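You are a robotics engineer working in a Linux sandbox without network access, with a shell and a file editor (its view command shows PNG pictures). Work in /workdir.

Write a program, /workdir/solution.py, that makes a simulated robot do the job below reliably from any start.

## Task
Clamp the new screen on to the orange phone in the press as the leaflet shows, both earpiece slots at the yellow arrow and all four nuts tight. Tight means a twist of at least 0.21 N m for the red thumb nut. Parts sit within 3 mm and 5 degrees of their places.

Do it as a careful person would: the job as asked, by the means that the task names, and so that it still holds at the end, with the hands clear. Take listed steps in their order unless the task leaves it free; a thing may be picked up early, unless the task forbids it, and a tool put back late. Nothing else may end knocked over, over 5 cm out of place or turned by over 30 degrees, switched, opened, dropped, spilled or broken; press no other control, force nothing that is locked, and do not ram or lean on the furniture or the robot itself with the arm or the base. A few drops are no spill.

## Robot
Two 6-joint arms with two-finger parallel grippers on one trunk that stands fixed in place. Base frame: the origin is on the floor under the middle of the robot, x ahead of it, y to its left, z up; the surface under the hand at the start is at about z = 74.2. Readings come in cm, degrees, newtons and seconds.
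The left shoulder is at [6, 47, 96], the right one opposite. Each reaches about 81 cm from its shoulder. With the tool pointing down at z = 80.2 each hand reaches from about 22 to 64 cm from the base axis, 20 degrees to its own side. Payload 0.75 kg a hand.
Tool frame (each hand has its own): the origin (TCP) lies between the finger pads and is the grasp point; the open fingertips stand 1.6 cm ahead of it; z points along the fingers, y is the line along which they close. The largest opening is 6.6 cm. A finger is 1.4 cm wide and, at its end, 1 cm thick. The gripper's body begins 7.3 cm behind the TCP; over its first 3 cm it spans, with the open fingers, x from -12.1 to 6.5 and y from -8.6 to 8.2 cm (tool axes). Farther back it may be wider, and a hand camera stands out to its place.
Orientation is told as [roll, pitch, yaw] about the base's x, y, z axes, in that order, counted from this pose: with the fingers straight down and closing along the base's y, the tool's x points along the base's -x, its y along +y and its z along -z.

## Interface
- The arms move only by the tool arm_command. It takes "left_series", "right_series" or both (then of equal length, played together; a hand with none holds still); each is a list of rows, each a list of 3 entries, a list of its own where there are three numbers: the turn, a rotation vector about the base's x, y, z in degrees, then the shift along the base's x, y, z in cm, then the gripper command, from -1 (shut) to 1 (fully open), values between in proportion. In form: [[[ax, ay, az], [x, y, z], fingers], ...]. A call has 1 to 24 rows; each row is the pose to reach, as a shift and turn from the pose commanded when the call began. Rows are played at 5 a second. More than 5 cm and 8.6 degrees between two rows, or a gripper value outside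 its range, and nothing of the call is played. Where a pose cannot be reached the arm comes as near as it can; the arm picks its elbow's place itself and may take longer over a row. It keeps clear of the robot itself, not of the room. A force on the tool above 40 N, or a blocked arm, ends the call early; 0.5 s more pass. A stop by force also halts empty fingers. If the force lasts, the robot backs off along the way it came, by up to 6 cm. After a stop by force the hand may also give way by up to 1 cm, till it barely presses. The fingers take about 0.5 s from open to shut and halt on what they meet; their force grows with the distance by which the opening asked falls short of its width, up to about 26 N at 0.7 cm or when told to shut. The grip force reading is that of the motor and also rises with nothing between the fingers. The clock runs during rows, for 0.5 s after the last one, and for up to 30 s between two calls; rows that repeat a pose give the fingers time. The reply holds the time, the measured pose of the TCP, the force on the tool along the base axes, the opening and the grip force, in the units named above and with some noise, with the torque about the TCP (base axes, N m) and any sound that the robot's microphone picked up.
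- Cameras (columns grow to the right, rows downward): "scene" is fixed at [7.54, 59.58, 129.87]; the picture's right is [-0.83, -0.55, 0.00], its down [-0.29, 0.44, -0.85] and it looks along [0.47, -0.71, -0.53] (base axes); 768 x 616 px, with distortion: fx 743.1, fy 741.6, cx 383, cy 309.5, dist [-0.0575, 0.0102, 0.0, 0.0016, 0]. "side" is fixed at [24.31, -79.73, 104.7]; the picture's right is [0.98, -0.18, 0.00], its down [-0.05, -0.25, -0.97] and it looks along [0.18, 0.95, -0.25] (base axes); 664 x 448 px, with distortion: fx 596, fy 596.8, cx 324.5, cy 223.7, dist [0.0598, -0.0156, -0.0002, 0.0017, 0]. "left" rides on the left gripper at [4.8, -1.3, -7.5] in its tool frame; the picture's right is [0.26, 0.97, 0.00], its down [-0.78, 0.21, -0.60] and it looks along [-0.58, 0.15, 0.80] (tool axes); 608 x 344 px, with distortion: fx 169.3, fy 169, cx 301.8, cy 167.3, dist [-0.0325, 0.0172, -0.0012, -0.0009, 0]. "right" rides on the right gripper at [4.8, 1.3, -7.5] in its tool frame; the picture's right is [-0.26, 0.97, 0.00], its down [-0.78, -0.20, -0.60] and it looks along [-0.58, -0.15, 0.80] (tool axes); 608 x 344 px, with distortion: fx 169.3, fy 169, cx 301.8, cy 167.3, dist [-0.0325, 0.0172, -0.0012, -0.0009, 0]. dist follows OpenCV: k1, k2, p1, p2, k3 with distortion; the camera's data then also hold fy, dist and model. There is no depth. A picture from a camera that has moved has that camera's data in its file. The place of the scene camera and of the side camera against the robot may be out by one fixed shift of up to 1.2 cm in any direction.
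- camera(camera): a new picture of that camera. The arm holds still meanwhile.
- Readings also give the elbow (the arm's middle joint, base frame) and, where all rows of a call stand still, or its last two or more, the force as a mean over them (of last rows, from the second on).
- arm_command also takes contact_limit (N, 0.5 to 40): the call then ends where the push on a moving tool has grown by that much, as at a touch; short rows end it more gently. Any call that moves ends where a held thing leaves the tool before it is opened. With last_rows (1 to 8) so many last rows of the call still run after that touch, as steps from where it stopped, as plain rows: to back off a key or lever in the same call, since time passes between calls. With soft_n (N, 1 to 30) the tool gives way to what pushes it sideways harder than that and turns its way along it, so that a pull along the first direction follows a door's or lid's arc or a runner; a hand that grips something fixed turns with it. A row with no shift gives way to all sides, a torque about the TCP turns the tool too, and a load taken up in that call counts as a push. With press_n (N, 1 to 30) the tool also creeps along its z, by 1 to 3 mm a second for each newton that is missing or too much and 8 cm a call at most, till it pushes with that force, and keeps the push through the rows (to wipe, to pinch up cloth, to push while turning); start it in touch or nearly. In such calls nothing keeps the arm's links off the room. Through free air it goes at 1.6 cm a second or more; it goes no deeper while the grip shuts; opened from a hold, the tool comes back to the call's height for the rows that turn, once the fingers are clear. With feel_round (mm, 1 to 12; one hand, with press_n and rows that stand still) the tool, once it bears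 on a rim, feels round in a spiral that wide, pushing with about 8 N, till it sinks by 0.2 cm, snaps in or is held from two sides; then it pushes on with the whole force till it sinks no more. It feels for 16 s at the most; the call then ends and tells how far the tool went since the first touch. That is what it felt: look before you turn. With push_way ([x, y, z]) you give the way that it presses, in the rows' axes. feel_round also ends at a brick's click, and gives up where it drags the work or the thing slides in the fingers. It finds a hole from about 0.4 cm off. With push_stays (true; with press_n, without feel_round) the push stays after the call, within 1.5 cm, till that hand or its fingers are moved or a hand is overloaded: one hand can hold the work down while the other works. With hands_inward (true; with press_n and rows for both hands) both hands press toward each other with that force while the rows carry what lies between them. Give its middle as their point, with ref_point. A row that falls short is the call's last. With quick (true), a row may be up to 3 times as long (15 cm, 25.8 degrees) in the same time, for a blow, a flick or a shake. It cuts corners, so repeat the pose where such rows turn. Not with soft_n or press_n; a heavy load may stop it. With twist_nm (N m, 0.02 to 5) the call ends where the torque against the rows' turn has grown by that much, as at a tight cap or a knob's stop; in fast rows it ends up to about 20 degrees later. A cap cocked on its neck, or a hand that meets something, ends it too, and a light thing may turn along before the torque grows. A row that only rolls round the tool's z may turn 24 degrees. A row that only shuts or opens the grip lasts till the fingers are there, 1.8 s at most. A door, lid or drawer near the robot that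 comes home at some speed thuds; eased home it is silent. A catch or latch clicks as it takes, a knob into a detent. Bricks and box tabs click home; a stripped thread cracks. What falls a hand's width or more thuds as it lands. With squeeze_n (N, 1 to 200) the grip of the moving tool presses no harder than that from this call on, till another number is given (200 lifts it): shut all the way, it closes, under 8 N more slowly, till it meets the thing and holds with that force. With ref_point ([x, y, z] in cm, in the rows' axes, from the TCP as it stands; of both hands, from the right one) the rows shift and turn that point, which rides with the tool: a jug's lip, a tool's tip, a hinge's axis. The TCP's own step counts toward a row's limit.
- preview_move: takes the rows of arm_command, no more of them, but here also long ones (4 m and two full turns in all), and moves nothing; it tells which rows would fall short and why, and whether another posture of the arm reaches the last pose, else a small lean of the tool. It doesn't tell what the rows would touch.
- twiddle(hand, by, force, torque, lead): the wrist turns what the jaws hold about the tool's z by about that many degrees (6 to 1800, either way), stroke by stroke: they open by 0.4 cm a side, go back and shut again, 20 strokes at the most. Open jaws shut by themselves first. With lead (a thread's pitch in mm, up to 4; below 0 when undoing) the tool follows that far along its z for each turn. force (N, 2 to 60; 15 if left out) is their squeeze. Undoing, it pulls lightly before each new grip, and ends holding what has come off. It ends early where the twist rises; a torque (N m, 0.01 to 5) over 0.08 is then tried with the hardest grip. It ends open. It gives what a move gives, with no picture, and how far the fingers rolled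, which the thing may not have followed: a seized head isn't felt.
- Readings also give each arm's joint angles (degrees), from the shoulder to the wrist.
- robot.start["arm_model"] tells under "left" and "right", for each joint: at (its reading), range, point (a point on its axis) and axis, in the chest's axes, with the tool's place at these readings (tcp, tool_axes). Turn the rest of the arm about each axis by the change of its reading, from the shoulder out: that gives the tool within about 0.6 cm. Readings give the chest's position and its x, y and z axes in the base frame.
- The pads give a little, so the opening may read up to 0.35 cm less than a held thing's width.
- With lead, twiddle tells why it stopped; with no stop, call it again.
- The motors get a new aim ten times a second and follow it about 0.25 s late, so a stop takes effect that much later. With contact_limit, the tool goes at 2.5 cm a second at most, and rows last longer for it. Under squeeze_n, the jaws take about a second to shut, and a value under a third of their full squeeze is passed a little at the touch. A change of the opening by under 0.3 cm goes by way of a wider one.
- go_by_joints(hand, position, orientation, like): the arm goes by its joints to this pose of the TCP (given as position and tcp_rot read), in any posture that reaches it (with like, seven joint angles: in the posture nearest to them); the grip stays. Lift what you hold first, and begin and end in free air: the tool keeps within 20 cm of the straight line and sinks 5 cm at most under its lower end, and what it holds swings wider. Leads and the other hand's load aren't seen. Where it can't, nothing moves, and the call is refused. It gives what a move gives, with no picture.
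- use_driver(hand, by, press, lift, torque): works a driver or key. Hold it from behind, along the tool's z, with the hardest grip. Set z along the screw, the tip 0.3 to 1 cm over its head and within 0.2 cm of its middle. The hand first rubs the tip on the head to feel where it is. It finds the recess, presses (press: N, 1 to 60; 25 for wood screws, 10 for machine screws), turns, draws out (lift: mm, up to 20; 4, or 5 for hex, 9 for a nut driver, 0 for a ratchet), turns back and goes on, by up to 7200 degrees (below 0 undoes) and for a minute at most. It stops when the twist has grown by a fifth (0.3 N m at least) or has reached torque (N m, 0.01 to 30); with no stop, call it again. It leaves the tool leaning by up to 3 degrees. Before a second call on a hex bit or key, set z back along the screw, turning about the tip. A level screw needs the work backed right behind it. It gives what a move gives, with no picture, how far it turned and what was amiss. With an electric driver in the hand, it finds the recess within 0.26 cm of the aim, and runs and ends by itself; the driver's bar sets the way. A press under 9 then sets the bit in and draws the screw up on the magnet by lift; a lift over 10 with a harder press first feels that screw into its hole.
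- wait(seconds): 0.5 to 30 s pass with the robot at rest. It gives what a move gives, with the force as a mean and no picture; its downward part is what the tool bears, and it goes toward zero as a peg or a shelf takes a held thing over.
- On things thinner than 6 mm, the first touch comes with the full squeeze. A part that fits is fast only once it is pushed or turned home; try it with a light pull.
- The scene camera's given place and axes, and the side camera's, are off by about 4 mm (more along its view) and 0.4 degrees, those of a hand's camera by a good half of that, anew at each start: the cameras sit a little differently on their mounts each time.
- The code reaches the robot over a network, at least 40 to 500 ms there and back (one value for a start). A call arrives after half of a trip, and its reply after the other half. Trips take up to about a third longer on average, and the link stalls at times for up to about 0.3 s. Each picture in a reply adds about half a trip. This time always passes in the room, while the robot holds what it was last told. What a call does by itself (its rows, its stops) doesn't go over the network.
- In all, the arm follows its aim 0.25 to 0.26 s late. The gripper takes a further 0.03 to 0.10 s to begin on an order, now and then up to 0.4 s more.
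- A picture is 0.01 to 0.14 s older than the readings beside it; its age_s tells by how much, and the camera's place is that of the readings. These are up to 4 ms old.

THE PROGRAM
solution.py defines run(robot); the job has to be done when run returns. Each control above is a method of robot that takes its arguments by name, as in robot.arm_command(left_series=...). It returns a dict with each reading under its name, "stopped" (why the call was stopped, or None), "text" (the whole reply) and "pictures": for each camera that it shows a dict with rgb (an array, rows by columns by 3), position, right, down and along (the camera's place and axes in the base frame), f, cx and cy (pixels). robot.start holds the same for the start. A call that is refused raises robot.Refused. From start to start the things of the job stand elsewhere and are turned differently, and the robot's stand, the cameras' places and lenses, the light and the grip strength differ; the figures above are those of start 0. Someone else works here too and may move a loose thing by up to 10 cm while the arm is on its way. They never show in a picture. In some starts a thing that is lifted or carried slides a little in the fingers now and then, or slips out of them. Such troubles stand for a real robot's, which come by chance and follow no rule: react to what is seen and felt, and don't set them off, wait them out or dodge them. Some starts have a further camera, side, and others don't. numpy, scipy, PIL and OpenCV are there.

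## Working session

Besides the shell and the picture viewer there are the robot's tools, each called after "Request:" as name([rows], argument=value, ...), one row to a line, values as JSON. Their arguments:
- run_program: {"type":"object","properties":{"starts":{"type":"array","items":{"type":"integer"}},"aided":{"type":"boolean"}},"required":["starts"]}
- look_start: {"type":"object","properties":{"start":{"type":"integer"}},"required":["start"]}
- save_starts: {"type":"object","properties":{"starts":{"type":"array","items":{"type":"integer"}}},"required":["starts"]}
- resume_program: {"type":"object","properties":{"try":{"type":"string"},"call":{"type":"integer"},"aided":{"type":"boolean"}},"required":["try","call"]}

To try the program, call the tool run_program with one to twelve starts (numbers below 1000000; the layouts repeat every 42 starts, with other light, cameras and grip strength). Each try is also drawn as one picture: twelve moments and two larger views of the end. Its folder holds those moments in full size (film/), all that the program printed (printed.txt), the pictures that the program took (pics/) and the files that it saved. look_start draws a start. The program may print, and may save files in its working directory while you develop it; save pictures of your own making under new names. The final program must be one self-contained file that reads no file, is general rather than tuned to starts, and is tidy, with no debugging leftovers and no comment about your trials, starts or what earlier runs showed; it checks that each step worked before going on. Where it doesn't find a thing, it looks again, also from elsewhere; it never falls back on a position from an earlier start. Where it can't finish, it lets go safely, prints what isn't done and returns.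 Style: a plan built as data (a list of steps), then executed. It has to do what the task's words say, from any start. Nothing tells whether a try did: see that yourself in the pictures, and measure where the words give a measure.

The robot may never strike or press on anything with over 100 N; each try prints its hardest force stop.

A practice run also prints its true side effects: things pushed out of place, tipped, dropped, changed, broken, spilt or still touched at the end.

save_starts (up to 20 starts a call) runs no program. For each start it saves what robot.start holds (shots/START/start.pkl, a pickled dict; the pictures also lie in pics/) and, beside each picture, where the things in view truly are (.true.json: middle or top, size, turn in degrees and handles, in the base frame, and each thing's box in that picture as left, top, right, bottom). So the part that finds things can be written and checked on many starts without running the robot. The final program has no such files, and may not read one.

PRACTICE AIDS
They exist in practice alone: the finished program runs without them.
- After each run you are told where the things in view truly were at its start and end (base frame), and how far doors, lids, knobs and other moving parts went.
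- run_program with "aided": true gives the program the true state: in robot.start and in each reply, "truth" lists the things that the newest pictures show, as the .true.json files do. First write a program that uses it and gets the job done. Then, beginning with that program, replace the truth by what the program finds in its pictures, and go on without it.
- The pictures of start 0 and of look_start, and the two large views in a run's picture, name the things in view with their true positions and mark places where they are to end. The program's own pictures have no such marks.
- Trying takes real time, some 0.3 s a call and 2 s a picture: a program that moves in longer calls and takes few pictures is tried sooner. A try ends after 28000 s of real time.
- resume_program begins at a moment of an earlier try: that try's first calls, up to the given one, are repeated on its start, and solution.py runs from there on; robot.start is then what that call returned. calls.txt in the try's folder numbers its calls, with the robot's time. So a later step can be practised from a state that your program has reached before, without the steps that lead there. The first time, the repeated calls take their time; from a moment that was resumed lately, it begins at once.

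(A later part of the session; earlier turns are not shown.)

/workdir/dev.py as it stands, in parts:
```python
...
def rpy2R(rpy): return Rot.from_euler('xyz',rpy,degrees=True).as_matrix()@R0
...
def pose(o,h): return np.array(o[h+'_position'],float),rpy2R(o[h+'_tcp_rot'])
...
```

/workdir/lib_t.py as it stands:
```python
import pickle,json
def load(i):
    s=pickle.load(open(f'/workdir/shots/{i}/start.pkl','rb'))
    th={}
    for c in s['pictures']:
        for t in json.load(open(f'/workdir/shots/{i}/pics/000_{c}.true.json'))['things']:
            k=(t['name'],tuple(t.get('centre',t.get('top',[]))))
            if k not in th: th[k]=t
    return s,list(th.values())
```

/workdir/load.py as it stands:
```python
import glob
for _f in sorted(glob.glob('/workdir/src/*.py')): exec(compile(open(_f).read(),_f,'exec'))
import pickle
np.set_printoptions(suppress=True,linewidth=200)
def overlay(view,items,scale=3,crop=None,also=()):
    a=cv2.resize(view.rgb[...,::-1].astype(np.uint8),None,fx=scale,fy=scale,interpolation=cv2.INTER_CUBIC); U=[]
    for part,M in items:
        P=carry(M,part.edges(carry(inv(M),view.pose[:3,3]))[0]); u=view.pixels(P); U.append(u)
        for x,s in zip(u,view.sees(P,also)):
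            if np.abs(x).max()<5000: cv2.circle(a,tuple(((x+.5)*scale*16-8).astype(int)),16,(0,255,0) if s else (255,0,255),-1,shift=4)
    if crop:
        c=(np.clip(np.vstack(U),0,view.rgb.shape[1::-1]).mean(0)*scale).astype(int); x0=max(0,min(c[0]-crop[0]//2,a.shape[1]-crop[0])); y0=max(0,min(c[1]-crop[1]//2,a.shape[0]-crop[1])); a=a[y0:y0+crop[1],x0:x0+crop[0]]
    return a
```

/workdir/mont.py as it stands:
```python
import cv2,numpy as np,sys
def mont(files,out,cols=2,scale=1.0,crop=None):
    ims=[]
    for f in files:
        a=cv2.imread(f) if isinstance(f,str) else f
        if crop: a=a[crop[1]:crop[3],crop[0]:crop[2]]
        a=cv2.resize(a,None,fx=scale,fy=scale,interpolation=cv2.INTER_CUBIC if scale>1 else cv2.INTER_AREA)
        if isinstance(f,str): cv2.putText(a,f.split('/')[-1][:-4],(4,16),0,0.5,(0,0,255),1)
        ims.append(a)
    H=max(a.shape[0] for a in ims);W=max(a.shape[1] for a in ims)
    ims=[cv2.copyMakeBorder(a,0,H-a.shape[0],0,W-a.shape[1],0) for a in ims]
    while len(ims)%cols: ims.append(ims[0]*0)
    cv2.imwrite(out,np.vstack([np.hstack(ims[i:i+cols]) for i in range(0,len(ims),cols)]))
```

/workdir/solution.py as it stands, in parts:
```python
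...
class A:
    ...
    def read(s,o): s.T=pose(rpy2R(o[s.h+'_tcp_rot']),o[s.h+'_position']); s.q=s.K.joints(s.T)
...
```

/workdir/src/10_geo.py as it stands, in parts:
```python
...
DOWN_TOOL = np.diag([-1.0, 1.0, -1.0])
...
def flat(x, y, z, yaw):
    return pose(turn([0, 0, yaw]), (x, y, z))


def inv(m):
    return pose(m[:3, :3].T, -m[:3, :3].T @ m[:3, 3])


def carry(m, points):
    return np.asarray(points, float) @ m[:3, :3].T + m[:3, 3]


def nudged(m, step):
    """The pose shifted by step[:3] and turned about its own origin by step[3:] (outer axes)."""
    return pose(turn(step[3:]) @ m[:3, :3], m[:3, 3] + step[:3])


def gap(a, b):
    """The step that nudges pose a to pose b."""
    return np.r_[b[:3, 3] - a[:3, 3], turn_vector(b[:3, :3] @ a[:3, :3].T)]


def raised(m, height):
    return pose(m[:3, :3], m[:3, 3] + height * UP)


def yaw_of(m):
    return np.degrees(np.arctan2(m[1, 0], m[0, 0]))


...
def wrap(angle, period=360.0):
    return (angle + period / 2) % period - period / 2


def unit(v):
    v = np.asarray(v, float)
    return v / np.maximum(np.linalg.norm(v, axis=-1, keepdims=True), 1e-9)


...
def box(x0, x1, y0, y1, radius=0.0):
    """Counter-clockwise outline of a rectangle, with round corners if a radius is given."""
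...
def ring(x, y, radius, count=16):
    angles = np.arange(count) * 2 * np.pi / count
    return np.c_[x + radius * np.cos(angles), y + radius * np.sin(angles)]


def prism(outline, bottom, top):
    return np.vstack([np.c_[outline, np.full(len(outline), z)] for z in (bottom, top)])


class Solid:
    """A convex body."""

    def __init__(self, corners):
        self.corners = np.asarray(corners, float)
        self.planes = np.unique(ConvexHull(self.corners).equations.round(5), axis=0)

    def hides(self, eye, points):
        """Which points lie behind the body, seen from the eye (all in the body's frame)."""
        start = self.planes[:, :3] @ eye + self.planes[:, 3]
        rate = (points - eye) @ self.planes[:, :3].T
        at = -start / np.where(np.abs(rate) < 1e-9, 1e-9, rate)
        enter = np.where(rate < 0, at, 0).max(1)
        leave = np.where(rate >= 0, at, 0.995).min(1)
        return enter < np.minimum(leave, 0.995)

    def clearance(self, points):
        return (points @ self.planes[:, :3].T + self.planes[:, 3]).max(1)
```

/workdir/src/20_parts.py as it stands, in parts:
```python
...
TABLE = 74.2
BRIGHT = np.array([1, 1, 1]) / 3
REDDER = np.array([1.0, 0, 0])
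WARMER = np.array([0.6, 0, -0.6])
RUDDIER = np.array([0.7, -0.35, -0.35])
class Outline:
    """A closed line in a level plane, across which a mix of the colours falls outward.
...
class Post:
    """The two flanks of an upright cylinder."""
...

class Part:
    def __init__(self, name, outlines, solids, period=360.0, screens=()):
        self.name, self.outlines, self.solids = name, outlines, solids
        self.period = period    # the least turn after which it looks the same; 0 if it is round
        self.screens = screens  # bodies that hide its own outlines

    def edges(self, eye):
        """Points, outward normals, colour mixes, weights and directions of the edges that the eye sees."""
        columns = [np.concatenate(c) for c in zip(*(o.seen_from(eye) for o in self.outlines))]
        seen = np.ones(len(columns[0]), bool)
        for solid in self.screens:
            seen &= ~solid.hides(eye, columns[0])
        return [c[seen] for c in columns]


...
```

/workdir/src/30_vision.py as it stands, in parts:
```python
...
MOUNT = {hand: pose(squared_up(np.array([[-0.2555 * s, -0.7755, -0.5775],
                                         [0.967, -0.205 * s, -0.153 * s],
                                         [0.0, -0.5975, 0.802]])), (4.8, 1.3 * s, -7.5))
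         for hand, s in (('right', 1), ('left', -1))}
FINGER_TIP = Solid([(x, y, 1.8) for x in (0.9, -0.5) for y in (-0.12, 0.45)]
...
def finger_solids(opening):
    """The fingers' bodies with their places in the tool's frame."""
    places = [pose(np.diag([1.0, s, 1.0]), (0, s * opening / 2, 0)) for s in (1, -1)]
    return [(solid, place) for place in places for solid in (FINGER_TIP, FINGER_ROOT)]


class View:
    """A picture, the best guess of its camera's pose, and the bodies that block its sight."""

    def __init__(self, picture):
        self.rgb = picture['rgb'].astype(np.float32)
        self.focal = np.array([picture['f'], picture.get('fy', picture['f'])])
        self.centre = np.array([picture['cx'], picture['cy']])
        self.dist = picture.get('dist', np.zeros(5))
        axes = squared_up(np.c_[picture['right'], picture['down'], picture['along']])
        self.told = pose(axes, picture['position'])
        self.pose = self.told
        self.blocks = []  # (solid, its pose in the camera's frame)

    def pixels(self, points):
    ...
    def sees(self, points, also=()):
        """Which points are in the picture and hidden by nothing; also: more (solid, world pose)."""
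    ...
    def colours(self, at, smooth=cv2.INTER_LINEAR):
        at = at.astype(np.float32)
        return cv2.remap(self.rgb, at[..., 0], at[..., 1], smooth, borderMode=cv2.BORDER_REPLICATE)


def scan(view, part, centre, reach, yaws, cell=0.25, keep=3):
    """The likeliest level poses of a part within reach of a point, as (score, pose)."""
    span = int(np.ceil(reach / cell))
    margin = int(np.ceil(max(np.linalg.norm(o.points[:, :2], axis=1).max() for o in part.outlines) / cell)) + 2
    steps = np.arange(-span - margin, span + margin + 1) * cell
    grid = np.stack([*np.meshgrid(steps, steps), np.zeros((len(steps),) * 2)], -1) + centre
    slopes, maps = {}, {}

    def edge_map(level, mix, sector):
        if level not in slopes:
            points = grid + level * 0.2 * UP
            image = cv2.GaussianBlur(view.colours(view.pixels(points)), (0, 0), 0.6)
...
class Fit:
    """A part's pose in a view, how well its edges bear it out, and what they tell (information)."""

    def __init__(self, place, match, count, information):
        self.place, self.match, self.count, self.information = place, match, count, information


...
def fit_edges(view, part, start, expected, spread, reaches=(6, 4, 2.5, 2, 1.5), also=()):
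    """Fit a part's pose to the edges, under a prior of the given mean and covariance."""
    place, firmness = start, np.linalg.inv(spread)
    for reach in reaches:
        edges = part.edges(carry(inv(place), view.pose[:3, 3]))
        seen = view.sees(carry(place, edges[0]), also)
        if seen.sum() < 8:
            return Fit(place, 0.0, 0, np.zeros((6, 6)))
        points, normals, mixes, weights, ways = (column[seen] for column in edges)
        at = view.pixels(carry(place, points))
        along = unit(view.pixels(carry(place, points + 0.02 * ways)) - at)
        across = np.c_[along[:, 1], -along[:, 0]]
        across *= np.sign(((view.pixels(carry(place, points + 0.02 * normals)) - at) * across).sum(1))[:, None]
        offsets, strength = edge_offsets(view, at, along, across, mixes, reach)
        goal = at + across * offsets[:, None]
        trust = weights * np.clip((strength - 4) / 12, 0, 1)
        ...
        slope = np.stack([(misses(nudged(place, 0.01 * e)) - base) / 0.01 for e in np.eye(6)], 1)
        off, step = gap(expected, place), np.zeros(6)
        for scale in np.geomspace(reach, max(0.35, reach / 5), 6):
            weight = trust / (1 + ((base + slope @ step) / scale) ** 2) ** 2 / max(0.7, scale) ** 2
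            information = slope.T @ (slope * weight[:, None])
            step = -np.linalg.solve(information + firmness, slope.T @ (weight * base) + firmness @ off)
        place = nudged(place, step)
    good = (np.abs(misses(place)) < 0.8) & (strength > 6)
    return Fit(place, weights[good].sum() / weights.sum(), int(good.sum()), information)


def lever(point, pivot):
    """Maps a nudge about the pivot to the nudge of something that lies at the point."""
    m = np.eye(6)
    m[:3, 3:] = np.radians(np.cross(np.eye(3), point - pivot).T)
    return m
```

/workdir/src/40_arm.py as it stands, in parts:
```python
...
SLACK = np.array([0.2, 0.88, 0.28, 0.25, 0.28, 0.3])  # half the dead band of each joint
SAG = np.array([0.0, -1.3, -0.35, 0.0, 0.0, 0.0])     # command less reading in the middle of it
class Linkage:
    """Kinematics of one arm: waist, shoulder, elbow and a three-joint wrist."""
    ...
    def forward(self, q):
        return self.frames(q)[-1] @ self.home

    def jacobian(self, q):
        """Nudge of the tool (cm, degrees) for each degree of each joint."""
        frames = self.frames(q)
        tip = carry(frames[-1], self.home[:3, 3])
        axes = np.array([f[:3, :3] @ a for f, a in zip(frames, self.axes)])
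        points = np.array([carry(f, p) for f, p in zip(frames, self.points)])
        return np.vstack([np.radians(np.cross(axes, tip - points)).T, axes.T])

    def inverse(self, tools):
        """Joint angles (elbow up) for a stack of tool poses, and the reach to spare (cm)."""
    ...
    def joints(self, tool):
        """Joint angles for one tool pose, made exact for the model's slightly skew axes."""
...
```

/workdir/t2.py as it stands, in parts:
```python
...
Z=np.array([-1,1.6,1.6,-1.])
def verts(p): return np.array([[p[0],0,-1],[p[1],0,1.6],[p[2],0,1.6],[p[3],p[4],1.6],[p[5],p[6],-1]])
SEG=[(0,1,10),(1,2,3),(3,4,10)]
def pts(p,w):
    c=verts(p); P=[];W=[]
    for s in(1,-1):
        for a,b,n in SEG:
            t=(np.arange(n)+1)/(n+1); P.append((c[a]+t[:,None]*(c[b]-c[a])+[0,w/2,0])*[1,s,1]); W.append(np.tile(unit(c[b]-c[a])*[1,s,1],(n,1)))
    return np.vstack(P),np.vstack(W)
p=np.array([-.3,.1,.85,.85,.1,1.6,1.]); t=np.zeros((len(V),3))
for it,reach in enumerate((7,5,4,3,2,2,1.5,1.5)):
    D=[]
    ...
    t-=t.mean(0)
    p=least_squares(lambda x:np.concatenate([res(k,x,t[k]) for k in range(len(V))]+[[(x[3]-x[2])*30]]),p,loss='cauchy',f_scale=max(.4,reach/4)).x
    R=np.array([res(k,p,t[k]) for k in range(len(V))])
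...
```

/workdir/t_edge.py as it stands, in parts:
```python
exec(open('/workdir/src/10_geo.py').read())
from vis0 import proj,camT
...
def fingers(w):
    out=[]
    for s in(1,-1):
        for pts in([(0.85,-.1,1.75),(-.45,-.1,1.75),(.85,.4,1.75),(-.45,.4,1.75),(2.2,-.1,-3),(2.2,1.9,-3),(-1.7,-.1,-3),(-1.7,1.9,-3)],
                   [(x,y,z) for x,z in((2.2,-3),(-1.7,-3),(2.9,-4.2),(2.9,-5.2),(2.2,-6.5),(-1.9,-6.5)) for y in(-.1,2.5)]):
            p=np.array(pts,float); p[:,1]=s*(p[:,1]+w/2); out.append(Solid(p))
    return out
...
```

View /workdir/v/a.png

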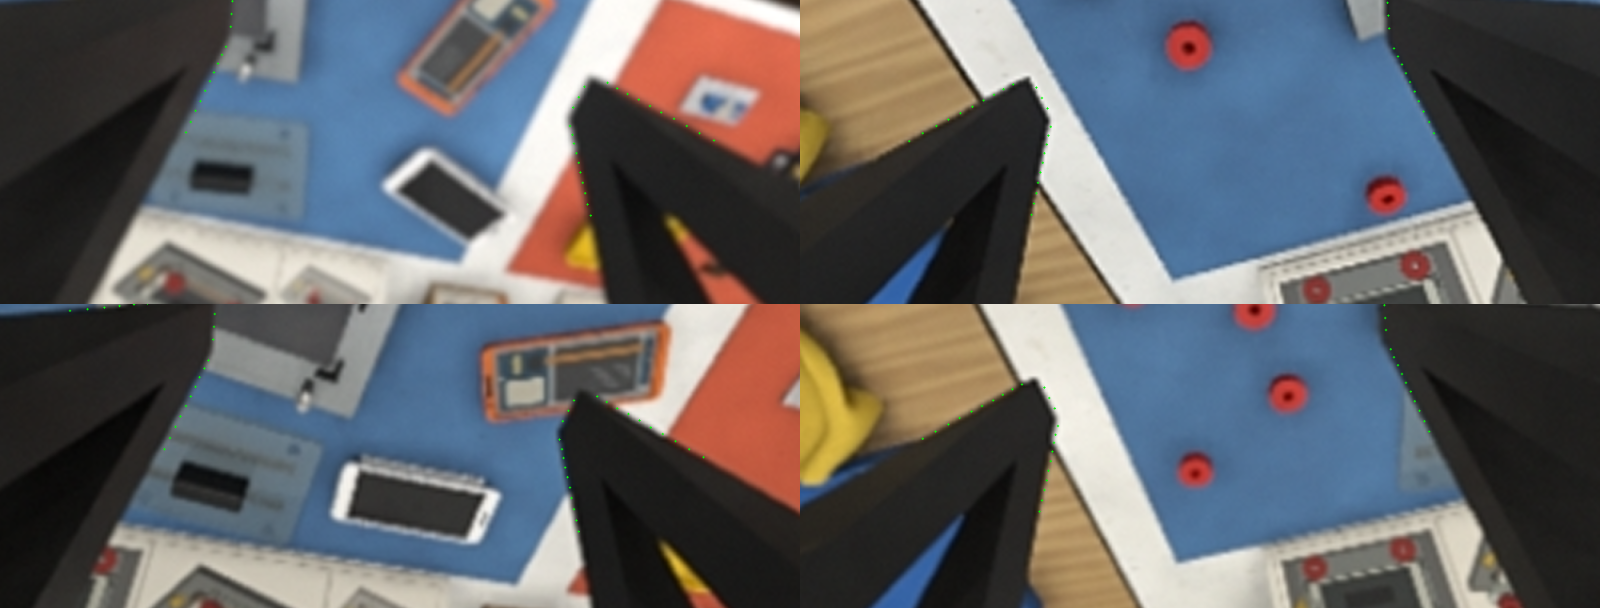

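```bash
cd /workdir; python - <<'E'
s=open('t2.py').read()
s=s.replace("def verts(p): return np.array([[p[0],0,-1],[p[1],0,1.6],[p[2],0,1.6],[p[3],p[4],1.6],[p[5],p[6],-1]])","def verts(p): return np.c_[p.reshape(5,2),[-1,1.6,1.6,1.6,-1]]")
s=s.replace("c=verts(p); P=[];W=[]\n    for s in(1,-1):\n","P=[];W=[]\n    for s in(1,-1):\n        c=verts(p[:10] if s>0 else p[10:])\n")
s=s.replace("p=np.array([-.3,.1,.85,.85,.1,1.6,1.]);","p=p0=np.tile([-.55,0,-.08,0,.89,0,.89,.17,1.43,1.22],2);").replace("[[(x[3]-x[2])*30]]","[(x-p0)*3]").replace("(7,5,4,3,2,2,1.5,1.5)","(7,5,3,2,2,1.5)")
s=s[:s.index('ims=[]')]
open('t2.py','w').write(s)
E
python t2.py | tail -9
```

```text
[-0.865  0.131 -0.033 -0.074  0.911 -0.031  0.876  0.159  1.417  1.238 -0.875  0.188 -0.029 -0.014  0.906  0.025  0.87   0.254  1.41   1.312] [0.194 0.149 0.241] 0.113
[-0.893  0.146 -0.041 -0.07   0.899 -0.034  0.871  0.178  1.413  1.251 -0.907  0.205 -0.035 -0.011  0.895  0.022  0.866  0.269  1.404  1.332] [0.195 0.148 0.243] 0.103
[-0.915  0.157 -0.051 -0.065  0.897 -0.036  0.868  0.191  1.41   1.263 -0.93   0.216 -0.046 -0.005  0.894  0.02   0.861  0.287  1.4    1.347] [0.195 0.147 0.243] 0.1
[-0.932  0.166 -0.058 -0.061  0.894 -0.038  0.865  0.201  1.407  1.275 -0.949  0.226 -0.051 -0.002  0.892  0.019  0.858  0.3    1.396  1.359] [0.196 0.146 0.244] 0.097
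[-0.03 -0.02  0.01 -0.01  0.01  0.    0.    0.02  0.06  0.03  0.25  0.18  0.14  0.08  0.01 -0.03 -0.02  0.03  0.01  0.03  0.03  0.04 -0.04  0.03  0.01  0.   -0.01 -0.01 -0.02 -0.02 -0.03 -0.12 -0.08
  0.04 -0.09 -0.17  0.02 -0.   -0.03 -0.05 -0.06 -0.01 -0.01 -0.03  0.01  0.01]
[ 0.03  0.02  0.    0.01 -0.   -0.02 -0.03 -0.02 -0.05 -0.04 -0.08 -0.11 -0.12 -0.04 -0.01 -0.02  0.02  0.   -0.01  0.   -0.   -0.1   0.04 -0.04 -0.04 -0.01  0.04  0.01  0.02  0.04  0.05  0.07  0.04
  0.28  0.18  0.07  0.04  0.01  0.01 -0.    0.03  0.   -0.    0.02  0.03  0.04]
[ 0.02313372 -0.05258318 -0.01535801] [0.48916954 0.32876606 1.03410131]
```

```bash
cd /workdir; cat > t1.py <<'E'
from load import *
from dev import rpy2R
for run in('005_start0','006_start2','006_start13','008_start2','008_start23'):
    L=pickle.load(open(f'runs/{run}/log.pkl','rb')); last=L[0][2]; G={'left':[],'right':[]}
    for n,k,o in L:
        if 'left_position' in o: last=o
        for h,p in o.get('pictures',{}).items():
            if h in G: G[h].append(gap(MOUNT[h],inv(pose(rpy2R(last[h+'_tcp_rot']),last[h+'_position']))@View(p).told))
    for h in G:
        if len(G[h])>1: print(run,h,len(G[h]),np.round(G[h][0],2),np.round(np.median(G[h][1:],0),2),np.round(np.std(G[h][1:],0),2))
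print({k:v for k,v in p.items() if k!='rgb'})
print(L[1][2]['text'])
E
python t1.py
```

```text
005_start0 left 6 [ 0.06  0.01 -0.09  0.04 -0.02 -0.09] [-0.07 -0.04 -0.06 -0.02  0.04 -0.05] [0.07 0.04 0.03 0.08 0.05 0.02]
005_start0 right 9 [-0.03 -0.05  0.03  0.02 -0.06 -0.04] [-0.04 -0.09  0.02  0.01  0.05 -0.01] [0.04 0.03 0.03 0.06 0.06 0.03]
006_start2 left 21 [ 0.09  0.02 -0.1  -0.01  0.02  0.05] [ 0.02 -0.01 -0.1   0.02  0.03  0.01] [0.06 0.06 0.02 0.03 0.03 0.03]
006_start2 right 21 [-0.08 -0.06  0.01 -0.05  0.04  0.06] [-0.01 -0.07  0.01 -0.    0.07  0.05] [0.04 0.04 0.02 0.03 0.03 0.03]
006_start13 left 21 [-0.11  0.08 -0.11 -0.03  0.04  0.04] [-0.04  0.11 -0.1  -0.05  0.08  0.01] [0.06 0.13 0.11 0.17 0.14 0.11]
006_start13 right 21 [ 0.01 -0.05  0.01 -0.15 -0.02  0.04] [-0.02  0.02  0.01 -0.03 -0.01  0.04] [0.04 0.04 0.04 0.07 0.07 0.04]
008_start2 left 20 [ 0.09  0.02 -0.1  -0.01  0.02  0.05] [ 0.02  0.01 -0.1   0.03  0.04  0.01] [0.05 0.05 0.01 0.04 0.04 0.03]
008_start2 right 16 [-0.08 -0.06  0.01 -0.05  0.04  0.06] [-0.01 -0.07  0.02 -0.01  0.07  0.04] [0.04 0.02 0.02 0.03 0.03 0.04]
008_start23 left 20 [-0.1  -0.02 -0.09 -0.    0.1  -0.06] [-0.11 -0.01 -0.07  0.01  0.09 -0.04] [0.04 0.08 0.02 0.04 0.05 0.03]
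008_start23 right 16 [ 0.01  0.02  0.01 -0.03  0.11  0.01] [-0.08 -0.01  0.03 -0.06  0.07  0.01] [0.05 0.04 0.02 0.05 0.05 0.04]
{'position': array([34.21, -7.33, 88.58]), 'right': array([0.7324, 0.6797, 0.0381]), 'down': array([ 0.4805, -0.5558,  0.6783]), 'along': array([ 0.4822, -0.4786, -0.7338]), 'f': 169.3, 'cx': 301.8, 'cy': 167.3, 'fy': 169.0, 'dist': array([-0.0325,  0.0172, -0.0012, -0.0009,  0.    ]), 'model': 'radial', 'age_s': 0.091}
time_s: 2.3
left_position: [36.99, 1.69, 88.26]
left_tcp_rot: [7.9, -7.0, -56.9]
left_contact_force: [-6.4, 12.1, 1.4]
left_moment: [0.19, 0.19, 0.09]
left_width: 6.59
left_grasp_force: 0.1
left_joint angles: [58.6, 39.0, 0.0, 65.8, -8.7, 68.7, 4.8]
left_elbow: [18.39, 26.58, 115.65]
right_position: [37.32, -18.61, 100.67]
right_tcp_rot: [-0.7, 0.7, 0.2]
right_contact_force: [1.4, 0.4, 1.4]
right_moment: [0.02, 0.1, 0.04]
right_width: 6.6
right_grasp_force: 0.0
right_joint angles: [42.2, 13.5, 0.0, 82.5, -0.1, 85.0, 42.0]
right_elbow: [15.49, -38.41, 123.75]
left joints allow a turn about the tool's z of: [180.0, -170.0]
chest position: [-0.0, 0.01, 96.0]
chest axes: [[1.0, 0.0, 0.0], [0.0, 1.0, 0.0], [0.0, 0.0, 1.0]]
```

```bash
cd /workdir; python - <<'E'
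s=open('src/20_parts.py').read()
i=s.index('class Part:')
s=s[:i]+'''class Strokes:
    """Straight stretches of a dark body's silhouette."""

    def __init__(self, stretches, inside):
        points, ways = [], []
        for a, b in np.array(stretches, float):
            count = round(np.linalg.norm(b - a) / 0.25)
            points += [a + (b - a) * (k + 1) / (count + 1) for k in range(count)]
            ways += [unit(b - a)] * count
        self.points, self.ways, self.inside = np.array(points), np.array(ways), np.array(inside)

    def seen_from(self, eye):
        normals = unit(np.cross(self.ways, eye - self.points))
        normals *= np.sign(((self.points - self.inside) * normals).sum(1))[:, None]
        count = len(normals)
        return self.points, normals, np.tile(-BRIGHT, (count, 1)), np.ones(count), self.ways


class Part:
    """The edges that a part shows, and its bulk as upright prisms (outline, bottom, top)."""

    def __init__(self, outlines, bulk=(), period=360.0, opaque=None, screens=()):
        self.outlines = outlines
        self.period = period    # the least turn after which it looks the same; 0 if it is round
        self.screens = screens  # bodies that hide its own outlines
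        self.solids = [Solid(prism(*block)) for block in bulk]
        self.opaque = self.solids if opaque is None else opaque
        self.cloud = np.vstack([np.zeros((1, 3))] + [skin(*block) for block in bulk])
        self.radius = np.linalg.norm(self.cloud[:, :2], axis=1).max()

    def edges(self, eye):
        """Points, outward normals, colour mixes, weights and directions of the edges that the eye sees."""
        columns = [np.concatenate(c) for c in zip(*(o.seen_from(eye) for o in self.outlines))]
        seen = np.ones(len(columns[0]), bool)
        for solid in self.screens:
            seen &= ~solid.hides(eye, columns[0])
        return [c[seen] for c in columns]


DECK = 1.7
STUD_TOP = 4.7
STUDS = np.array([(5.05, 4.45), (-5.05, -4.45), (-5.05, 4.45), (5.05, -4.45)])
STUD_BULK = [(ring(x, y, 0.38, 8), DECK, STUD_TOP) for x, y in STUDS]
BRACKET_BULK = [(box(*sorted((sx * x0, sx * 6.75)), *sorted((sy * y0, sy * 3.45))), DECK, 2.45)
                for sx in (1, -1) for sy in (1, -1) for x0, y0 in ((5.15, 2.95), (6.25, 1.85))]
PRESS = Part([Outline(box(-8.6, 8.6, -5.98, 5.98), DECK, REDDER),
              Outline(np.array([(8.54, 0), (7.08, 1.645), (7.08, -1.645)]), DECK, WARMER, spacing=0.15),
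              Outline(box(-6.065, 6.065, -2.73, 2.73), DECK + 0.135, -BRIGHT)]
             + [Post(x, y, 0.387, DECK + 0.3, DECK + 1.3, -BRIGHT) for x, y in STUDS],
             [(box(-8.6, 8.6, -6, 6), 0, DECK)] + STUD_BULK,
             screens=[Solid(prism(*block)) for block in STUD_BULK + BRACKET_BULK])
PHONE = Part([Outline(box(-6.2, 6.2, -2.91, 2.91, 0.6), 0.8, WARMER, bottom=0.41),
              Outline(box(2.07, 4.684, -0.005, 1.981), 0.53, REDDER),
              Outline(box(-4.358, 1.314, -2.08, 2.08), 0.53, -BRIGHT),
              Outline(box(-4.62, 1.945, -1.512, -1.034), 0.53, WARMER)],
             [(box(-6.2, 6.2, -2.9, 2.9), 0, 0.8)])
SCREEN = Part([Outline(box(-6.2, 6.2, -2.9, 2.9, 0.6), 0.5, REDDER, bottom=0.34),
               Outline(box(-5.094, 5.094, -2.593, 2.593), 0.5, -BRIGHT)],
              [(box(-6.2, 6.2, -2.9, 2.9), 0, 0.5)], period=180.0)
HANDLE_BULK = (box(-2.5, 2.5, -0.85, 0.85), 1.2, 3.6)
PLATE = Part([Outline(box(-7, 7, -5.593, 5.593, 0.5), 1.18, REDDER, bottom=0.52),
              Outline(box(-2.504, 2.504, -0.856, 0.856, 0.15), 3.6, -BRIGHT, bottom=1.37, spacing=0.2)],
             [(box(-7, 7, -5.6, 5.6), 0, 1.2), HANDLE_BULK], period=180.0,
             opaque=[Solid(prism(*HANDLE_BULK))], screens=[Solid(prism(box(-2.3, 2.3, -0.7, 0.7), 1.6, 3.4))])
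NUT = Part([Outline(ring(0, 0, 1.385, 32), 1.7, RUDDIER, bottom=0.48),
            Outline(ring(0, 0, 0.422, 12), 1.7, -REDDER, weight=0.7)],
           [(ring(0, 0, 1.4, 12), 0, 1.7)], period=0.0)
REST = Part([], [(box(-5, 5, -2.8, 2.8), 0, 1.2)])
'''
open('src/20_parts.py','w').write(s)
s=open('src/10_geo.py').read()
s=s.replace('''class Solid:''','''def skin(outline, bottom, top):
    """Points about a centimetre apart over the sides and the top of an upright prism."""
    rim = np.vstack([np.linspace(a, b, int(np.linalg.norm(b - a)) + 1, endpoint=False)
                     for a, b in zip(outline, np.roll(outline, -1, 0))])
    middle = rim.mean(0)
    layers = [(rim, z) for z in np.linspace(bottom, top, int(top - bottom) + 2)]
    layers += [(middle + share * (rim[::2] - middle), top) for share in (0.3, 0.65) if len(rim) > 12]
    return np.vstack([np.c_[points, np.full(len(points), z)] for points, z in layers])


class Solid:''')
open('src/10_geo.py','w').write(s)
s=open('src/30_vision.py').read()
s=s.replace('''(4.8, 1.3 * s, -7.5))
         for hand, s in (('right', 1), ('left', -1))}''','''at)
         for hand, s, at in (('right', 1, (4.77, 1.26, -7.49)), ('left', -1, (4.76, -1.29, -7.59)))}''')
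s=s.replace('''class View:''','''def finger_edges(opening):
    """The silhouettes of the fingers' ends, as a part in the tool's frame."""
    line = np.array([(-0.94, 0.195, -1), (-0.055, -0.03, 1.6), (0.893, -0.01, 1.6), (0.862, 0.25, 1.6),
                     (1.4, 1.317, -1), (0.8, 0.25, 0.3)]) + (0, opening / 2, 0) + (-0.035, 0, -0.04)
    return Part([Strokes([c[0:2], c[1:3], c[3:5]], c[5]) for c in (line, line * (1, -1, 1))])


class View:''')
s=s.replace("def __init__(self, picture):\n        self.rgb","def __init__(self, picture, camera=None):\n        self.camera = camera\n        self.rgb")
s=s.replace("margin = int(np.ceil(max(np.linalg.norm(o.points[:, :2], axis=1).max() for o in part.outlines) / cell)) + 2","margin = int(np.ceil(part.radius / cell)) + 3")
i=s.index('def lever(')
lev=s[i:]; s=s[:i].rstrip()+'\n'
open('src/30_vision.py','w').write(s)
s=open('src/10_geo.py').read()
s=s.replace('def raised(',lev+'\n\ndef raised(')
open('src/10_geo.py','w').write(s)
E
cat > src/50_world.py <<'E'

# ------------------------------------------------------------------- world

JOINT_ERRORS = (1.0, 1.5, 2.0, 4.0, 2.5, 2.5)          # true joint angles less their readings
WOBBLE = np.array([0.2, 0.2, 0.2, 0.45, 0.45, 0.45])  # what these leave unexplained at the tool
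MOUNT_ERRORS = (0.18, 0.15, 0.22, 0.25, 0.25, 0.25)
STAND_ERRORS = (0.8, 0.8, 0.8, 0.45, 0.45, 0.45)
LYING = (2.0, 2.0, 0.03, 0.15, 0.15, 15.0)            # a thing just found, lying level
MODEL_ERRORS = np.diag(np.square([0.015, 0.015, 0.025, 0.15, 0.15, 0.08]))


class World:
    """Where everything is believed to be: a tree of poses with one covariance (a Kalman filter).

    An arm's root holds the errors of its joint readings; its tool and camera hang on it, and so does
    what it holds."""

    def __init__(self):
        self.values, self.parents, self.slots, self.arms = {}, {}, {}, {}
        self.cov = np.zeros((0, 0))

    def put(self, name, parent, value, spread):
        """Set a pose within its parent anew, forgetting what was known of it."""
        if name not in self.slots:
            self.slots[name] = slice(len(self.cov), len(self.cov) + 6)
            self.cov = np.pad(self.cov, (0, 6))
        self.values[name], self.parents[name] = value, parent
        self.cov[self.slots[name]] = self.cov[:, self.slots[name]] = 0
        self.loosen(name, spread)

    def loosen(self, name, spread):
        self.cov[self.slots[name], self.slots[name]] += np.diag(np.square(spread))

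    def fade(self, name, share, spread):
        """Keep only a share of what is known of a small offset."""
        slot = self.slots[name]
        self.values[name] = nudged(np.eye(4), share * gap(np.eye(4), self.values[name]))
        self.cov[slot] *= share
        self.cov[:, slot] *= share
        self.loosen(name, spread * np.sqrt(1 - share ** 2))

    def locate(self, name):
        """A pose in the base frame, and how it is nudged by each unknown."""
        slope = np.zeros((6, len(self.cov)))
        if name is None:
            return np.eye(4), slope
        if name in self.arms:
            arm = self.arms[name]
            q = arm.q + self.values[name]
            slope[:, self.slots[name]] = arm.link.jacobian(q)
            return arm.link.forward(q), slope
        base, slope = self.locate(self.parents[name])
        place = base @ self.values[name]
        slope = lever(place[:3, 3], base[:3, 3]) @ slope
        slope[:, self.slots[name]] += np.kron(np.eye(2), base[:3, :3])
        return place, slope

    def place(self, name, frame=None):
        return inv(self.locate(frame)[0]) @ self.locate(name)[0]

    def relative(self, name, frame):
        """As locate, but with the nudges that the frame doesn't share."""
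        (place, slope), (base, base_slope) = self.locate(name), self.locate(frame)
        return place, slope - lever(place[:3, 3], base[:3, 3]) @ base_slope

    def rehang(self, name, parent):
        """From now on the thing moves with this parent."""
        place, slope = self.relative(name, parent)
        base = self.place(parent)
        change = np.eye(len(self.cov))
        change[self.slots[name]] = np.kron(np.eye(2), base[:3, :3].T) @ slope
        self.cov = change @ self.cov @ change.T
        self.values[name], self.parents[name] = inv(base) @ place, parent

    def expect(self, name, view):
        """Where a view should show a thing: the pose, its nudges and their covariance."""
        view.pose = self.place(view.camera)
        place, slope = self.relative(name, view.camera)
        return place, slope, slope @ self.cov @ slope.T + MODEL_ERRORS

    def absorb(self, name, view, fit):
        """Take in a fit made under the prior that expect gave."""
        place, slope, spread = self.expect(name, view)
        cross, miss = self.cov @ slope.T, gap(place, fit.place)
        step = cross @ np.linalg.solve(spread, miss)
        for other, slot in self.slots.items():
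            if other in self.arms:
                self.values[other] = self.values[other] + step[slot]
            else:
                self.values[other] = nudged(self.values[other], step[slot])
        gain = np.linalg.solve(np.eye(6) + fit.information @ spread, fit.information)
        self.cov -= cross @ gain @ cross.T
        self.cov = (self.cov + self.cov.T) / 2
        for arm in self.arms:  # long steps aren't quite straight
            self.loosen(arm, np.full(6, 0.01 * step[self.slots[arm]] @ step[self.slots[arm]]))
        view.pose = self.place(view.camera)
E
cat >> src/40_arm.py <<'E'


HAND_BODY = [Solid(prism(box(*x, *y), *z)) for x, y, z in (
    ((2.5, 6.5), (-3.5, 3.5), (-11, -7.3)), ((-3, 3), (-8.6, 8.6), (-10.3, -7.3)),
    ((-12.3, -3), (-3, 3), (-14, -8.8)), ((-4, 4), (-4.5, 4.5), (-22, -10)))]
HAND_CORNERS = np.vstack([solid.corners for solid in HAND_BODY])
FINGER_BODY = Solid([(x, y, 1.6) for x in (0.7, -0.7) for y in (0, 1.0)]
                    + [(x, y, -3) for x in (2.25, -1.7) for y in (0, 1.9)])
WIDEST = 6.6
SHUT = 0.0


class Arm:
    """Moves one arm through joint readings, making up for the sag and the dead bands of its joints."""

    def __init__(self, robot, hand, world):
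        self.robot, self.hand, self.world = robot, hand, world
        self.link = Linkage(robot.start['arm_model'][hand], np.array(robot.start['chest position']))
        self.joints, self.tool, self.camera = hand + ' joints', hand + ' tool', hand
        self.opening, self.squeeze, self.holds = WIDEST, None, None
        self.read(robot.start)
        self.aim = self.q + SAG
        self.last_look = self.link.forward(self.q)
        world.arms[self.joints] = self
        world.put(self.joints, None, np.zeros(6), JOINT_ERRORS)
        world.put(self.tool, self.joints, np.eye(4), WOBBLE)
        world.put(self.camera, self.tool, MOUNT[hand], MOUNT_ERRORS)

    def read(self, reply):
        turned = Rotation.from_euler('xyz', reply[self.hand + '_tcp_rot'], degrees=True).as_matrix()
        self.q = self.link.joints(pose(turned @ DOWN_TOOL, reply[self.hand + '_position']))
        self.width = reply[self.hand + '_width']
        self.torque = np.array(reply[self.hand + '_moment'])
        self.stopped = reply.get('stopped')

    def place(self, q=None):
        """The true pose of the tool at these joint readings."""
        values = self.world.values
        return self.link.forward((self.q if q is None else q) + values[self.joints]) @ values[self.tool]

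    def solve(self, tool):
        """The joint readings at which the tool truly has this pose."""
        values = self.world.values
        return self.link.joints(tool @ inv(values[self.tool])) - values[self.joints]

    def strain(self, tools):
        """How near each pose is to the arm's limits; infinite beyond them."""
        q, spare = self.link.inverse(np.asarray(tools))
        q = q - self.world.values[self.joints]
        limits = self.link.limits
        straight = np.degrees(self.link.rest[1] - self.link.rest[0])
        margins = np.c_[(limits[1, 1] - 1.2 - q[:, 1]) / 2.5, (q[:, 2] - straight - 13) / 8,
                        (q[:, 4] - 12) / 8, (limits[4, 1] - 5 - q[:, 4]) / 5,
                        (110 - np.abs(q[:, 3])) / 15, (limits[5, 1] - 5 - np.abs(q[:, 5])) / 4]
        return np.where((margins > 0).all(1) & (spare > -0.5), np.exp(-np.maximum(margins, 0)).sum(1), np.inf)

    def play(self, aims, hold=1, **options):
        """Command these joint aims, a row each, with further rows where a step is too long."""
        steps, last = [], self.aim
        for aim in aims:
            step = gap(self.link.forward(last), self.link.forward(aim))
            count = int(max(np.linalg.norm(step[:3]) / 4.5, np.linalg.norm(step[3:]) / 8)) + 1
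            steps += list(np.linspace(last, aim, count + 1)[1:])
            last = aim
        steps += [last] * hold
        if self.squeeze:
            options['squeeze_n'] = self.squeeze
        for part in np.array_split(steps, -(-len(steps) // 24)):
            start = self.link.forward(self.aim)
            rows = [gap(start, self.link.forward(aim)).round(4).tolist() for aim in part]
            rows = [[row[3:], row[:3], 2 * self.opening / WIDEST - 1] for row in rows]
            self.read(self.robot.arm_command(**{self.hand + '_series': rows}, **options))
            self.aim = self.q.copy() if self.stopped else part[-1]
            if self.stopped:
                break

    def follow(self, path, free=True, **options):
        """Pass through these joint readings.  In free air the aim is then squared with the readings."""
        slack = np.clip(self.aim - SAG - self.q, -SLACK, SLACK)
        aims, mark = [], self.q
        for q in path:
            moved = np.abs(q - mark) > 0.1
            slack, mark = np.where(moved, np.sign(q - mark) * SLACK, slack), np.where(moved, q, mark)
            aims.append(q + SAG + slack)
        self.play(aims, **options)
        if free and not self.stopped:
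            self.aim = self.q + SAG + np.clip(self.aim - SAG - self.q, -SLACK, SLACK)

    def line(self, goal, pace=1.0, **options):
        """Move the tool straight to a pose, by so many cm a row."""
        start = self.place()
        step = gap(start, goal)
        count = int(max(np.linalg.norm(step[:3]), np.linalg.norm(step[3:]) / 3) / pace) + 1
        self.follow([self.solve(nudged(start, step * (k + 1) / count)) for k in range(count)], **options)

    def settle(self, goal):
        """Reach a near pose exactly: every joint takes a short run-up, as in coming down to it."""
        q = self.solve(goal)
        down = self.solve(raised(goal, -0.5)) - q
        way = np.where(np.abs(down) > 0.05, np.sign(down), 1.0)
        back, end = q + SAG - way * (0.6 + SLACK), q + SAG + way * SLACK
        self.play([back, back] + list(np.linspace(back, end, 4)), hold=2)
        if not self.stopped:
            self.aim = self.q + SAG + way * SLACK

    def grip(self, opening, squeeze=None):
        """Set the fingers' opening; shut, they hold with the given squeeze."""
        self.opening, self.squeeze = opening, squeeze or self.squeeze
        self.play([self.aim], hold=4 if opening == SHUT else 1)
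E
cat > src/60_eyes.py <<'E'

# ------------------------------------------------------------------ seeing

NUTS = ['nut 1', 'nut 2', 'nut 3', 'nut 4']
PARTS = {'press': PRESS, 'phone': PHONE, 'screen': SCREEN, 'plate': PLATE, 'rest': REST, **dict.fromkeys(NUTS, NUT)}
REST_HEIGHT = 1.2
GOOD_MATCH = 0.66


class Eyes:
    """Takes pictures, finds the things in them and keeps the world up to date."""

    def __init__(self, robot, world, arms):
        self.robot, self.world, self.arms = robot, world, arms
        self.known = set()
        self.fixed = [name for name in robot.start['pictures'] if name not in arms]
        for name in self.fixed:
            world.put(name, None, View(robot.start['pictures'][name]).told, STAND_ERRORS)

    def look(self, camera, picture=None):
        view = View(picture or self.robot.camera(camera=camera)['pictures'][camera], camera)
        if camera in self.arms:
            arm, reading = self.arms[camera], view.told @ inv(MOUNT[camera])
            arm.q = arm.link.joints(reading)
            way = gap(arm.last_look, reading) / np.repeat([9.0, 35.0], 3)
            self.world.fade(arm.tool, 0.997 * np.exp(-way @ way), WOBBLE)
            arm.last_look = reading
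            back = inv(self.world.values[camera])
            view.blocks = [(solid, back @ place) for solid, place in finger_solids(arm.width)]
        view.pose = self.world.place(camera)
        return view

    def sight_fingers(self, view):
        """Learn how the camera sits on its hand from where it shows the fingers."""
        arm, blocks = self.arms[view.camera], view.blocks
        place, _, spread = self.world.expect(arm.tool, view)
        view.blocks = []
        fit = fit_edges(view, finger_edges(arm.width), place, place, spread, (8, 6, 4, 3, 2, 1.5))
        view.blocks = blocks
        if fit.match > GOOD_MATCH:
            self.world.absorb(arm.tool, view, fit)

    def in_the_way(self, name):
        """The bodies that may hide a thing."""
        return [(solid, self.world.place(other)) for other in self.known - {name, 'rest'}
                for solid in PARTS[other].opaque]

    def shows(self, view, name):
        """The share of a thing's edges that should be in plain view."""
        place = self.world.place(name)
        points = PARTS[name].edges(carry(inv(place), view.pose[:3, 3]))[0]
        return view.sees(carry(place, points), self.in_the_way(name)).mean()

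    def track(self, view, name, need=GOOD_MATCH):
        """Find a thing about where it is believed to be, and take in what that tells."""
        part, others = PARTS[name], self.in_the_way(name)
        place, _, spread = self.world.expect(name, view)
        errors = np.sqrt(np.diag(spread))
        turning = errors[5] if part.period else 0.0
        doubt = errors[:3].max() + np.radians(turning) * part.radius
        blur = doubt * view.focal[0] / np.linalg.norm(place[:3, 3] - view.pose[:3, 3])
        reaches = (6, 4, 2.5, 2, 1.5) if blur > 1 else (3, 2, 1.5)
        fit = fit_edges(view, part, place, place, spread, reaches, others)
        if blur > 2.5 and fit.match < 0.9:
            yaws = yaw_of(place) + 3.0 * np.arange(-int(turning), int(turning) + 1)
            for _, start in scan(view, part, place[:3, 3], 3 * errors[:2].max() + 0.5, yaws):
                start = start if part.period else pose(place[:3, :3], start[:3, 3])
                fit = max(fit, fit_edges(view, part, start, place, spread, also=others), key=Fit.worth)
        miss = gap(place, fit.place)
        found = fit.match >= need and fit.count >= 12 and miss @ np.linalg.solve(spread, miss) < 60
        if found:
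            self.world.absorb(name, view, fit)
        return found

    def search(self, view, name, centre, reach):
        """Seek a thing that lies level within reach of a point, turned any way."""
        part = PARTS[name]
        others = self.in_the_way(name)
        taken = [self.world.place(other)[:3, 3] for other in self.known - {name, 'rest'} if PARTS[other] is part]
        yaws = np.arange(0, part.period or 1, 4.0)
        fits = []
        for _, start in scan(view, part, centre, reach, yaws, 0.25 if part is NUT else 0.35, keep=8):
            if in_work_area(start) and all(np.linalg.norm(start[:3, 3] - at) > 2.2 for at in taken):
                self.world.put('guess', None, start, LYING)
                fits.append(fit_edges(view, part, start, start, self.world.expect('guess', view)[2], also=others))
        fits = [fit for fit in fits if fit.match > 0.75 and fit.count > 0.4 * fit.total]
        if not fits:
            return False
        best = max(fits, key=Fit.worth).place
        self.world.put(name, None, flat(*best[:2, 3], centre[2], yaw_of(best)), LYING)
        if self.track(view, name):
            self.known.add(name)
        return name in self.known

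    def slot_end(self, view, name):
        """Which end of the phone or the screen shows the dark earpiece slot: 1, -1, or 0 if unsure."""
        x, z = (5.86, 0.8) if name == 'phone' else (5.71, 0.5)
        place, others = self.world.place(name), self.in_the_way(name)
        darkness = []
        for end in (1, -1):
            slot = [(end * x, y, z) for y in np.linspace(-0.6, 0.6, 7)]
            beside = [(end * x, end * y, z) for y in np.linspace(-2.0, -1.3, 7)]
            points = carry(place, [slot, beside])
            if not view.sees(points.reshape(-1, 3), others).all():
                return 0
            red = np.median(view.colours(view.pixels(points))[..., 0], axis=1)
            darkness.append(1 - red[0] / max(red[1], 1))
        difference = darkness[0] - darkness[1]
        return int(np.sign(difference)) if abs(difference) > 0.12 else 0


def in_work_area(place):
    x, y = place[:2, 3]
    return 28 < x < 72 and abs(y) < 52
E
python - <<'E'
s=open('/workdir/src/30_vision.py').read()
s=s.replace('''    def __init__(self, place, match, count, information):
        self.place, self.match, self.count, self.information = place, match, count, information
''','''    def __init__(self, place, match, count, total, information):
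        self.place, self.information = place, information
        self.match = match                     # the share of the edges in view that were found
        self.count, self.total = count, total  # edges found, and all that the part has

    def worth(self):
        return self.match * self.count
''')
s=s.replace("Fit(place, 0.0, 0, np.zeros((6, 6)))","Fit(place, 0.0, 0, len(seen), np.zeros((6, 6)))").replace("int(good.sum()), information)","int(good.sum()), len(seen), information)")
open('/workdir/src/30_vision.py','w').write(s)
E
cat > t3.py <<'E'
# global search on saved starts
from load import *
from lib_t import load
import sys,time
TN={'press':'screen press','phone':'orange phone','screen':'new phone screen','plate':'clear press plate'}
class R: pass
for i in range(int(sys.argv[1]),int(sys.argv[2])):
    s,T=load(i); r=R(); r.start=s; w=World(); arms={h:Arm(r,h,w) for h in('left','right')}; e=Eyes(r,w,arms); t0=time.time(); out=[]
    for c in['scene','side','left','right']:
        v=e.look(c,s['pictures'][c]); got=''
        if c in arms:
            e.sight_fingers(v)
        for n in['press','phone','screen','plate']+NUTS:
            if n in e.known:
                if e.shows(v,n)>.4: got+=n[:2] if e.track(v,n) else n[:2].upper()+'!'
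            elif n=='press' or 'press' in e.known:
                if e.search(v,n,np.array([50,0,TABLE+(REST_HEIGHT if n=='screen' else 0)]),45): got+='+'+n[:2]
                elif n in NUTS: break
        out.append(got)
    err=[]
    for n in['press','phone','screen','plate']+NUTS:
        if n not in e.known: err.append(n+' MISSING'); continue
        M=w.place(n); tt=min((t for t in T if t['name']==TN.get(n,'red thumb nut')),key=lambda t:np.hypot(*(M[:2,3]-t['centre'][:2])))
        d=np.hypot(*(M[:2,3]-tt['centre'][:2])); a=wrap(yaw_of(M)-tt['yaw'],PARTS[n].period) if PARTS[n].period else 0
        if d>1.5 or abs(a)>3: err.append(f'{n} {d:.1f} {a:.0f}')
    print(i,f'{time.time()-t0:.0f}s',' | '.join(out),err,flush=True)
E
python t3.py 0 4
```

```text
0 6s +pr+ph+sc+pl+nu+nu+nu+nu | prPH!scplnunununu | prphSC!plnunuNU! | prphnunununu []
1 7s +pr+ph+sc+pl+nu+nu+nu+nu | prphscplnunununu | prphscnununu | prnunununu []
2 8s +pr+ph+sc+nu+nu+nu+nu | prphsc+plnunununu | prphscnununu | prphplnunununu []
3 7s +pr+ph+sc+pl+nu+nu+nu+nu | prphscplnunununu | prphscplnunununu | prphnunununu []
```

```bash
cd /workdir; export OMP_NUM_THREADS=1 OPENBLAS_NUM_THREADS=1; (python t3.py 4 25 > o1.txt &  python t3.py 25 46 > o2.txt; wait); cat o1.txt o2.txt | grep -E '!|\[.+\]|Error' | sed 's/+pr+ph+sc+pl+nu+nu+nu+nu/ALL/'
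```

```text
4 8s ALL | prPH!scplnunununu | prphscPL!nununu | prphnunununu []
6 8s +pr+sc+nu+nu+nu+nu | pr+phsc+plnunununu | phscPL! | prphnunununu []
8 10s  | +pr+sc+pl+nu+nu+nu+nu | pr+phscplNU!NU! | prphnunununu []
10 8s +pr+ph+sc+pl+nu+nu | prPH!scplnunu+nu+nu | prphscnunu | prphscnunununu []
11 8s +pr+sc+pl+nu+nu+nu | pr+phscPL!nununu+nu | prphscnu | nunununu []
13 8s +pr+sc+pl+nu+nu+nu+nu | pr+phscplnunununu | prphscnunu | prphNU!nununu []
14 8s +pr+sc+pl+nu+nu+nu+nu | pr+phscplnunununu | prphSC! | prphnunununu []
15 9s ALL | prphscplnunununu | prPH!SC!nunu | prphnunununu []
16 9s +pr+ph+nu+nu+nu+nu | prph+sc+plnunununu | prphscnunu | prphplNU!NU!nunu []
17 8s ALL | prphscPL!nunununu | prphscnuNU! | prphnununuNU! []
19 8s ALL | prPH!scplnunununu | prphscplnunu | prnununuNU! []
21 6s ALL | prPH!scplnunununu | prscnunu | phplnunuNU!nu []
22 7s ALL | prPH!scplnunununu | prphscnununu | prplnunununu []
23 7s ALL | prphscplNU!nununu | prphscnununu | prnunununu []
24 6s ALL | prphscplNU!NU!NU!NU! | prphSC! | nunununu []
25 7s ALL | prphscplnunununu | prscPL!nu | nuNU!NU!NU! []
26 7s ALL | PR!phscplnunuNU!nu | prphscnununu | prphplnunununu []
27 6s ALL | prphscplnunununu | prphscplNU! | prphnunununu []
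28 7s +pr+ph+sc+nu+nu+nu+nu | prphsc+plnununuNU! | prphscnunu | prphPL!nununu []
29 9s +pr+ph+sc+nu+nu+nu | prphsc+plnununu | phSC! | prPL!nununu ['nut 4 MISSING']
30 7s ALL | prphscplNU!nununu | prphscplnununu | prphnunununu []
31 9s +pr+sc+nu+nu+nu+nu | pr+phsc+plnunununu | prphSC!nunu | prphPL!nunununu []
32 7s ALL | prPH!scplnunununu | prphSC!plnunununu | prnunununu []
33 9s +pr+ph+sc+nu+nu+nu+nu | prphscnunununu | prphSC!nu | nunuNU! ['plate MISSING']
34 8s +pr+ph+sc+pl+nu+nu+nu | prphscplnununu+nu | prphSC!PL! | prphnunununu []
35 8s ALL | prphscplnunununu | prphscPL!nu | prNU!NU!nuNU! []
36 9s ALL | prPH!scplnunununu | prphSC!nunu | prnununuNU! []
37 9s +pr+sc+pl+nu+nu+nu+nu | pr+phscplnunununu | prphSC!nu | prphnunuNU!nu []
38 8s ALL | prPH!scPL!nunununu | prphSC!nunu | prphnunununu []
39 8s ALL | prphscPL!NU!nununu | phscnunu | phPL!nunununu []
40 9s +pr+ph+sc+nu+nu+nu+nu | prphsc+plnuNU!nunu | prphscnununu | plNU!NU!NU!nu []
42 7s +pr+ph+sc+pl+nu+nu+nu | prPH!scplnununu+nu | prphSC!plnununu | prplnuNU!nu []
44 6s ALL | prphscplnunununu | prphSC!nunu | prphplnunununu []
45 9s +pr+sc+nu+nu+nu+nu | pr+phscnunununu | prphscnunununu | prphnunununu ['plate MISSING']
```

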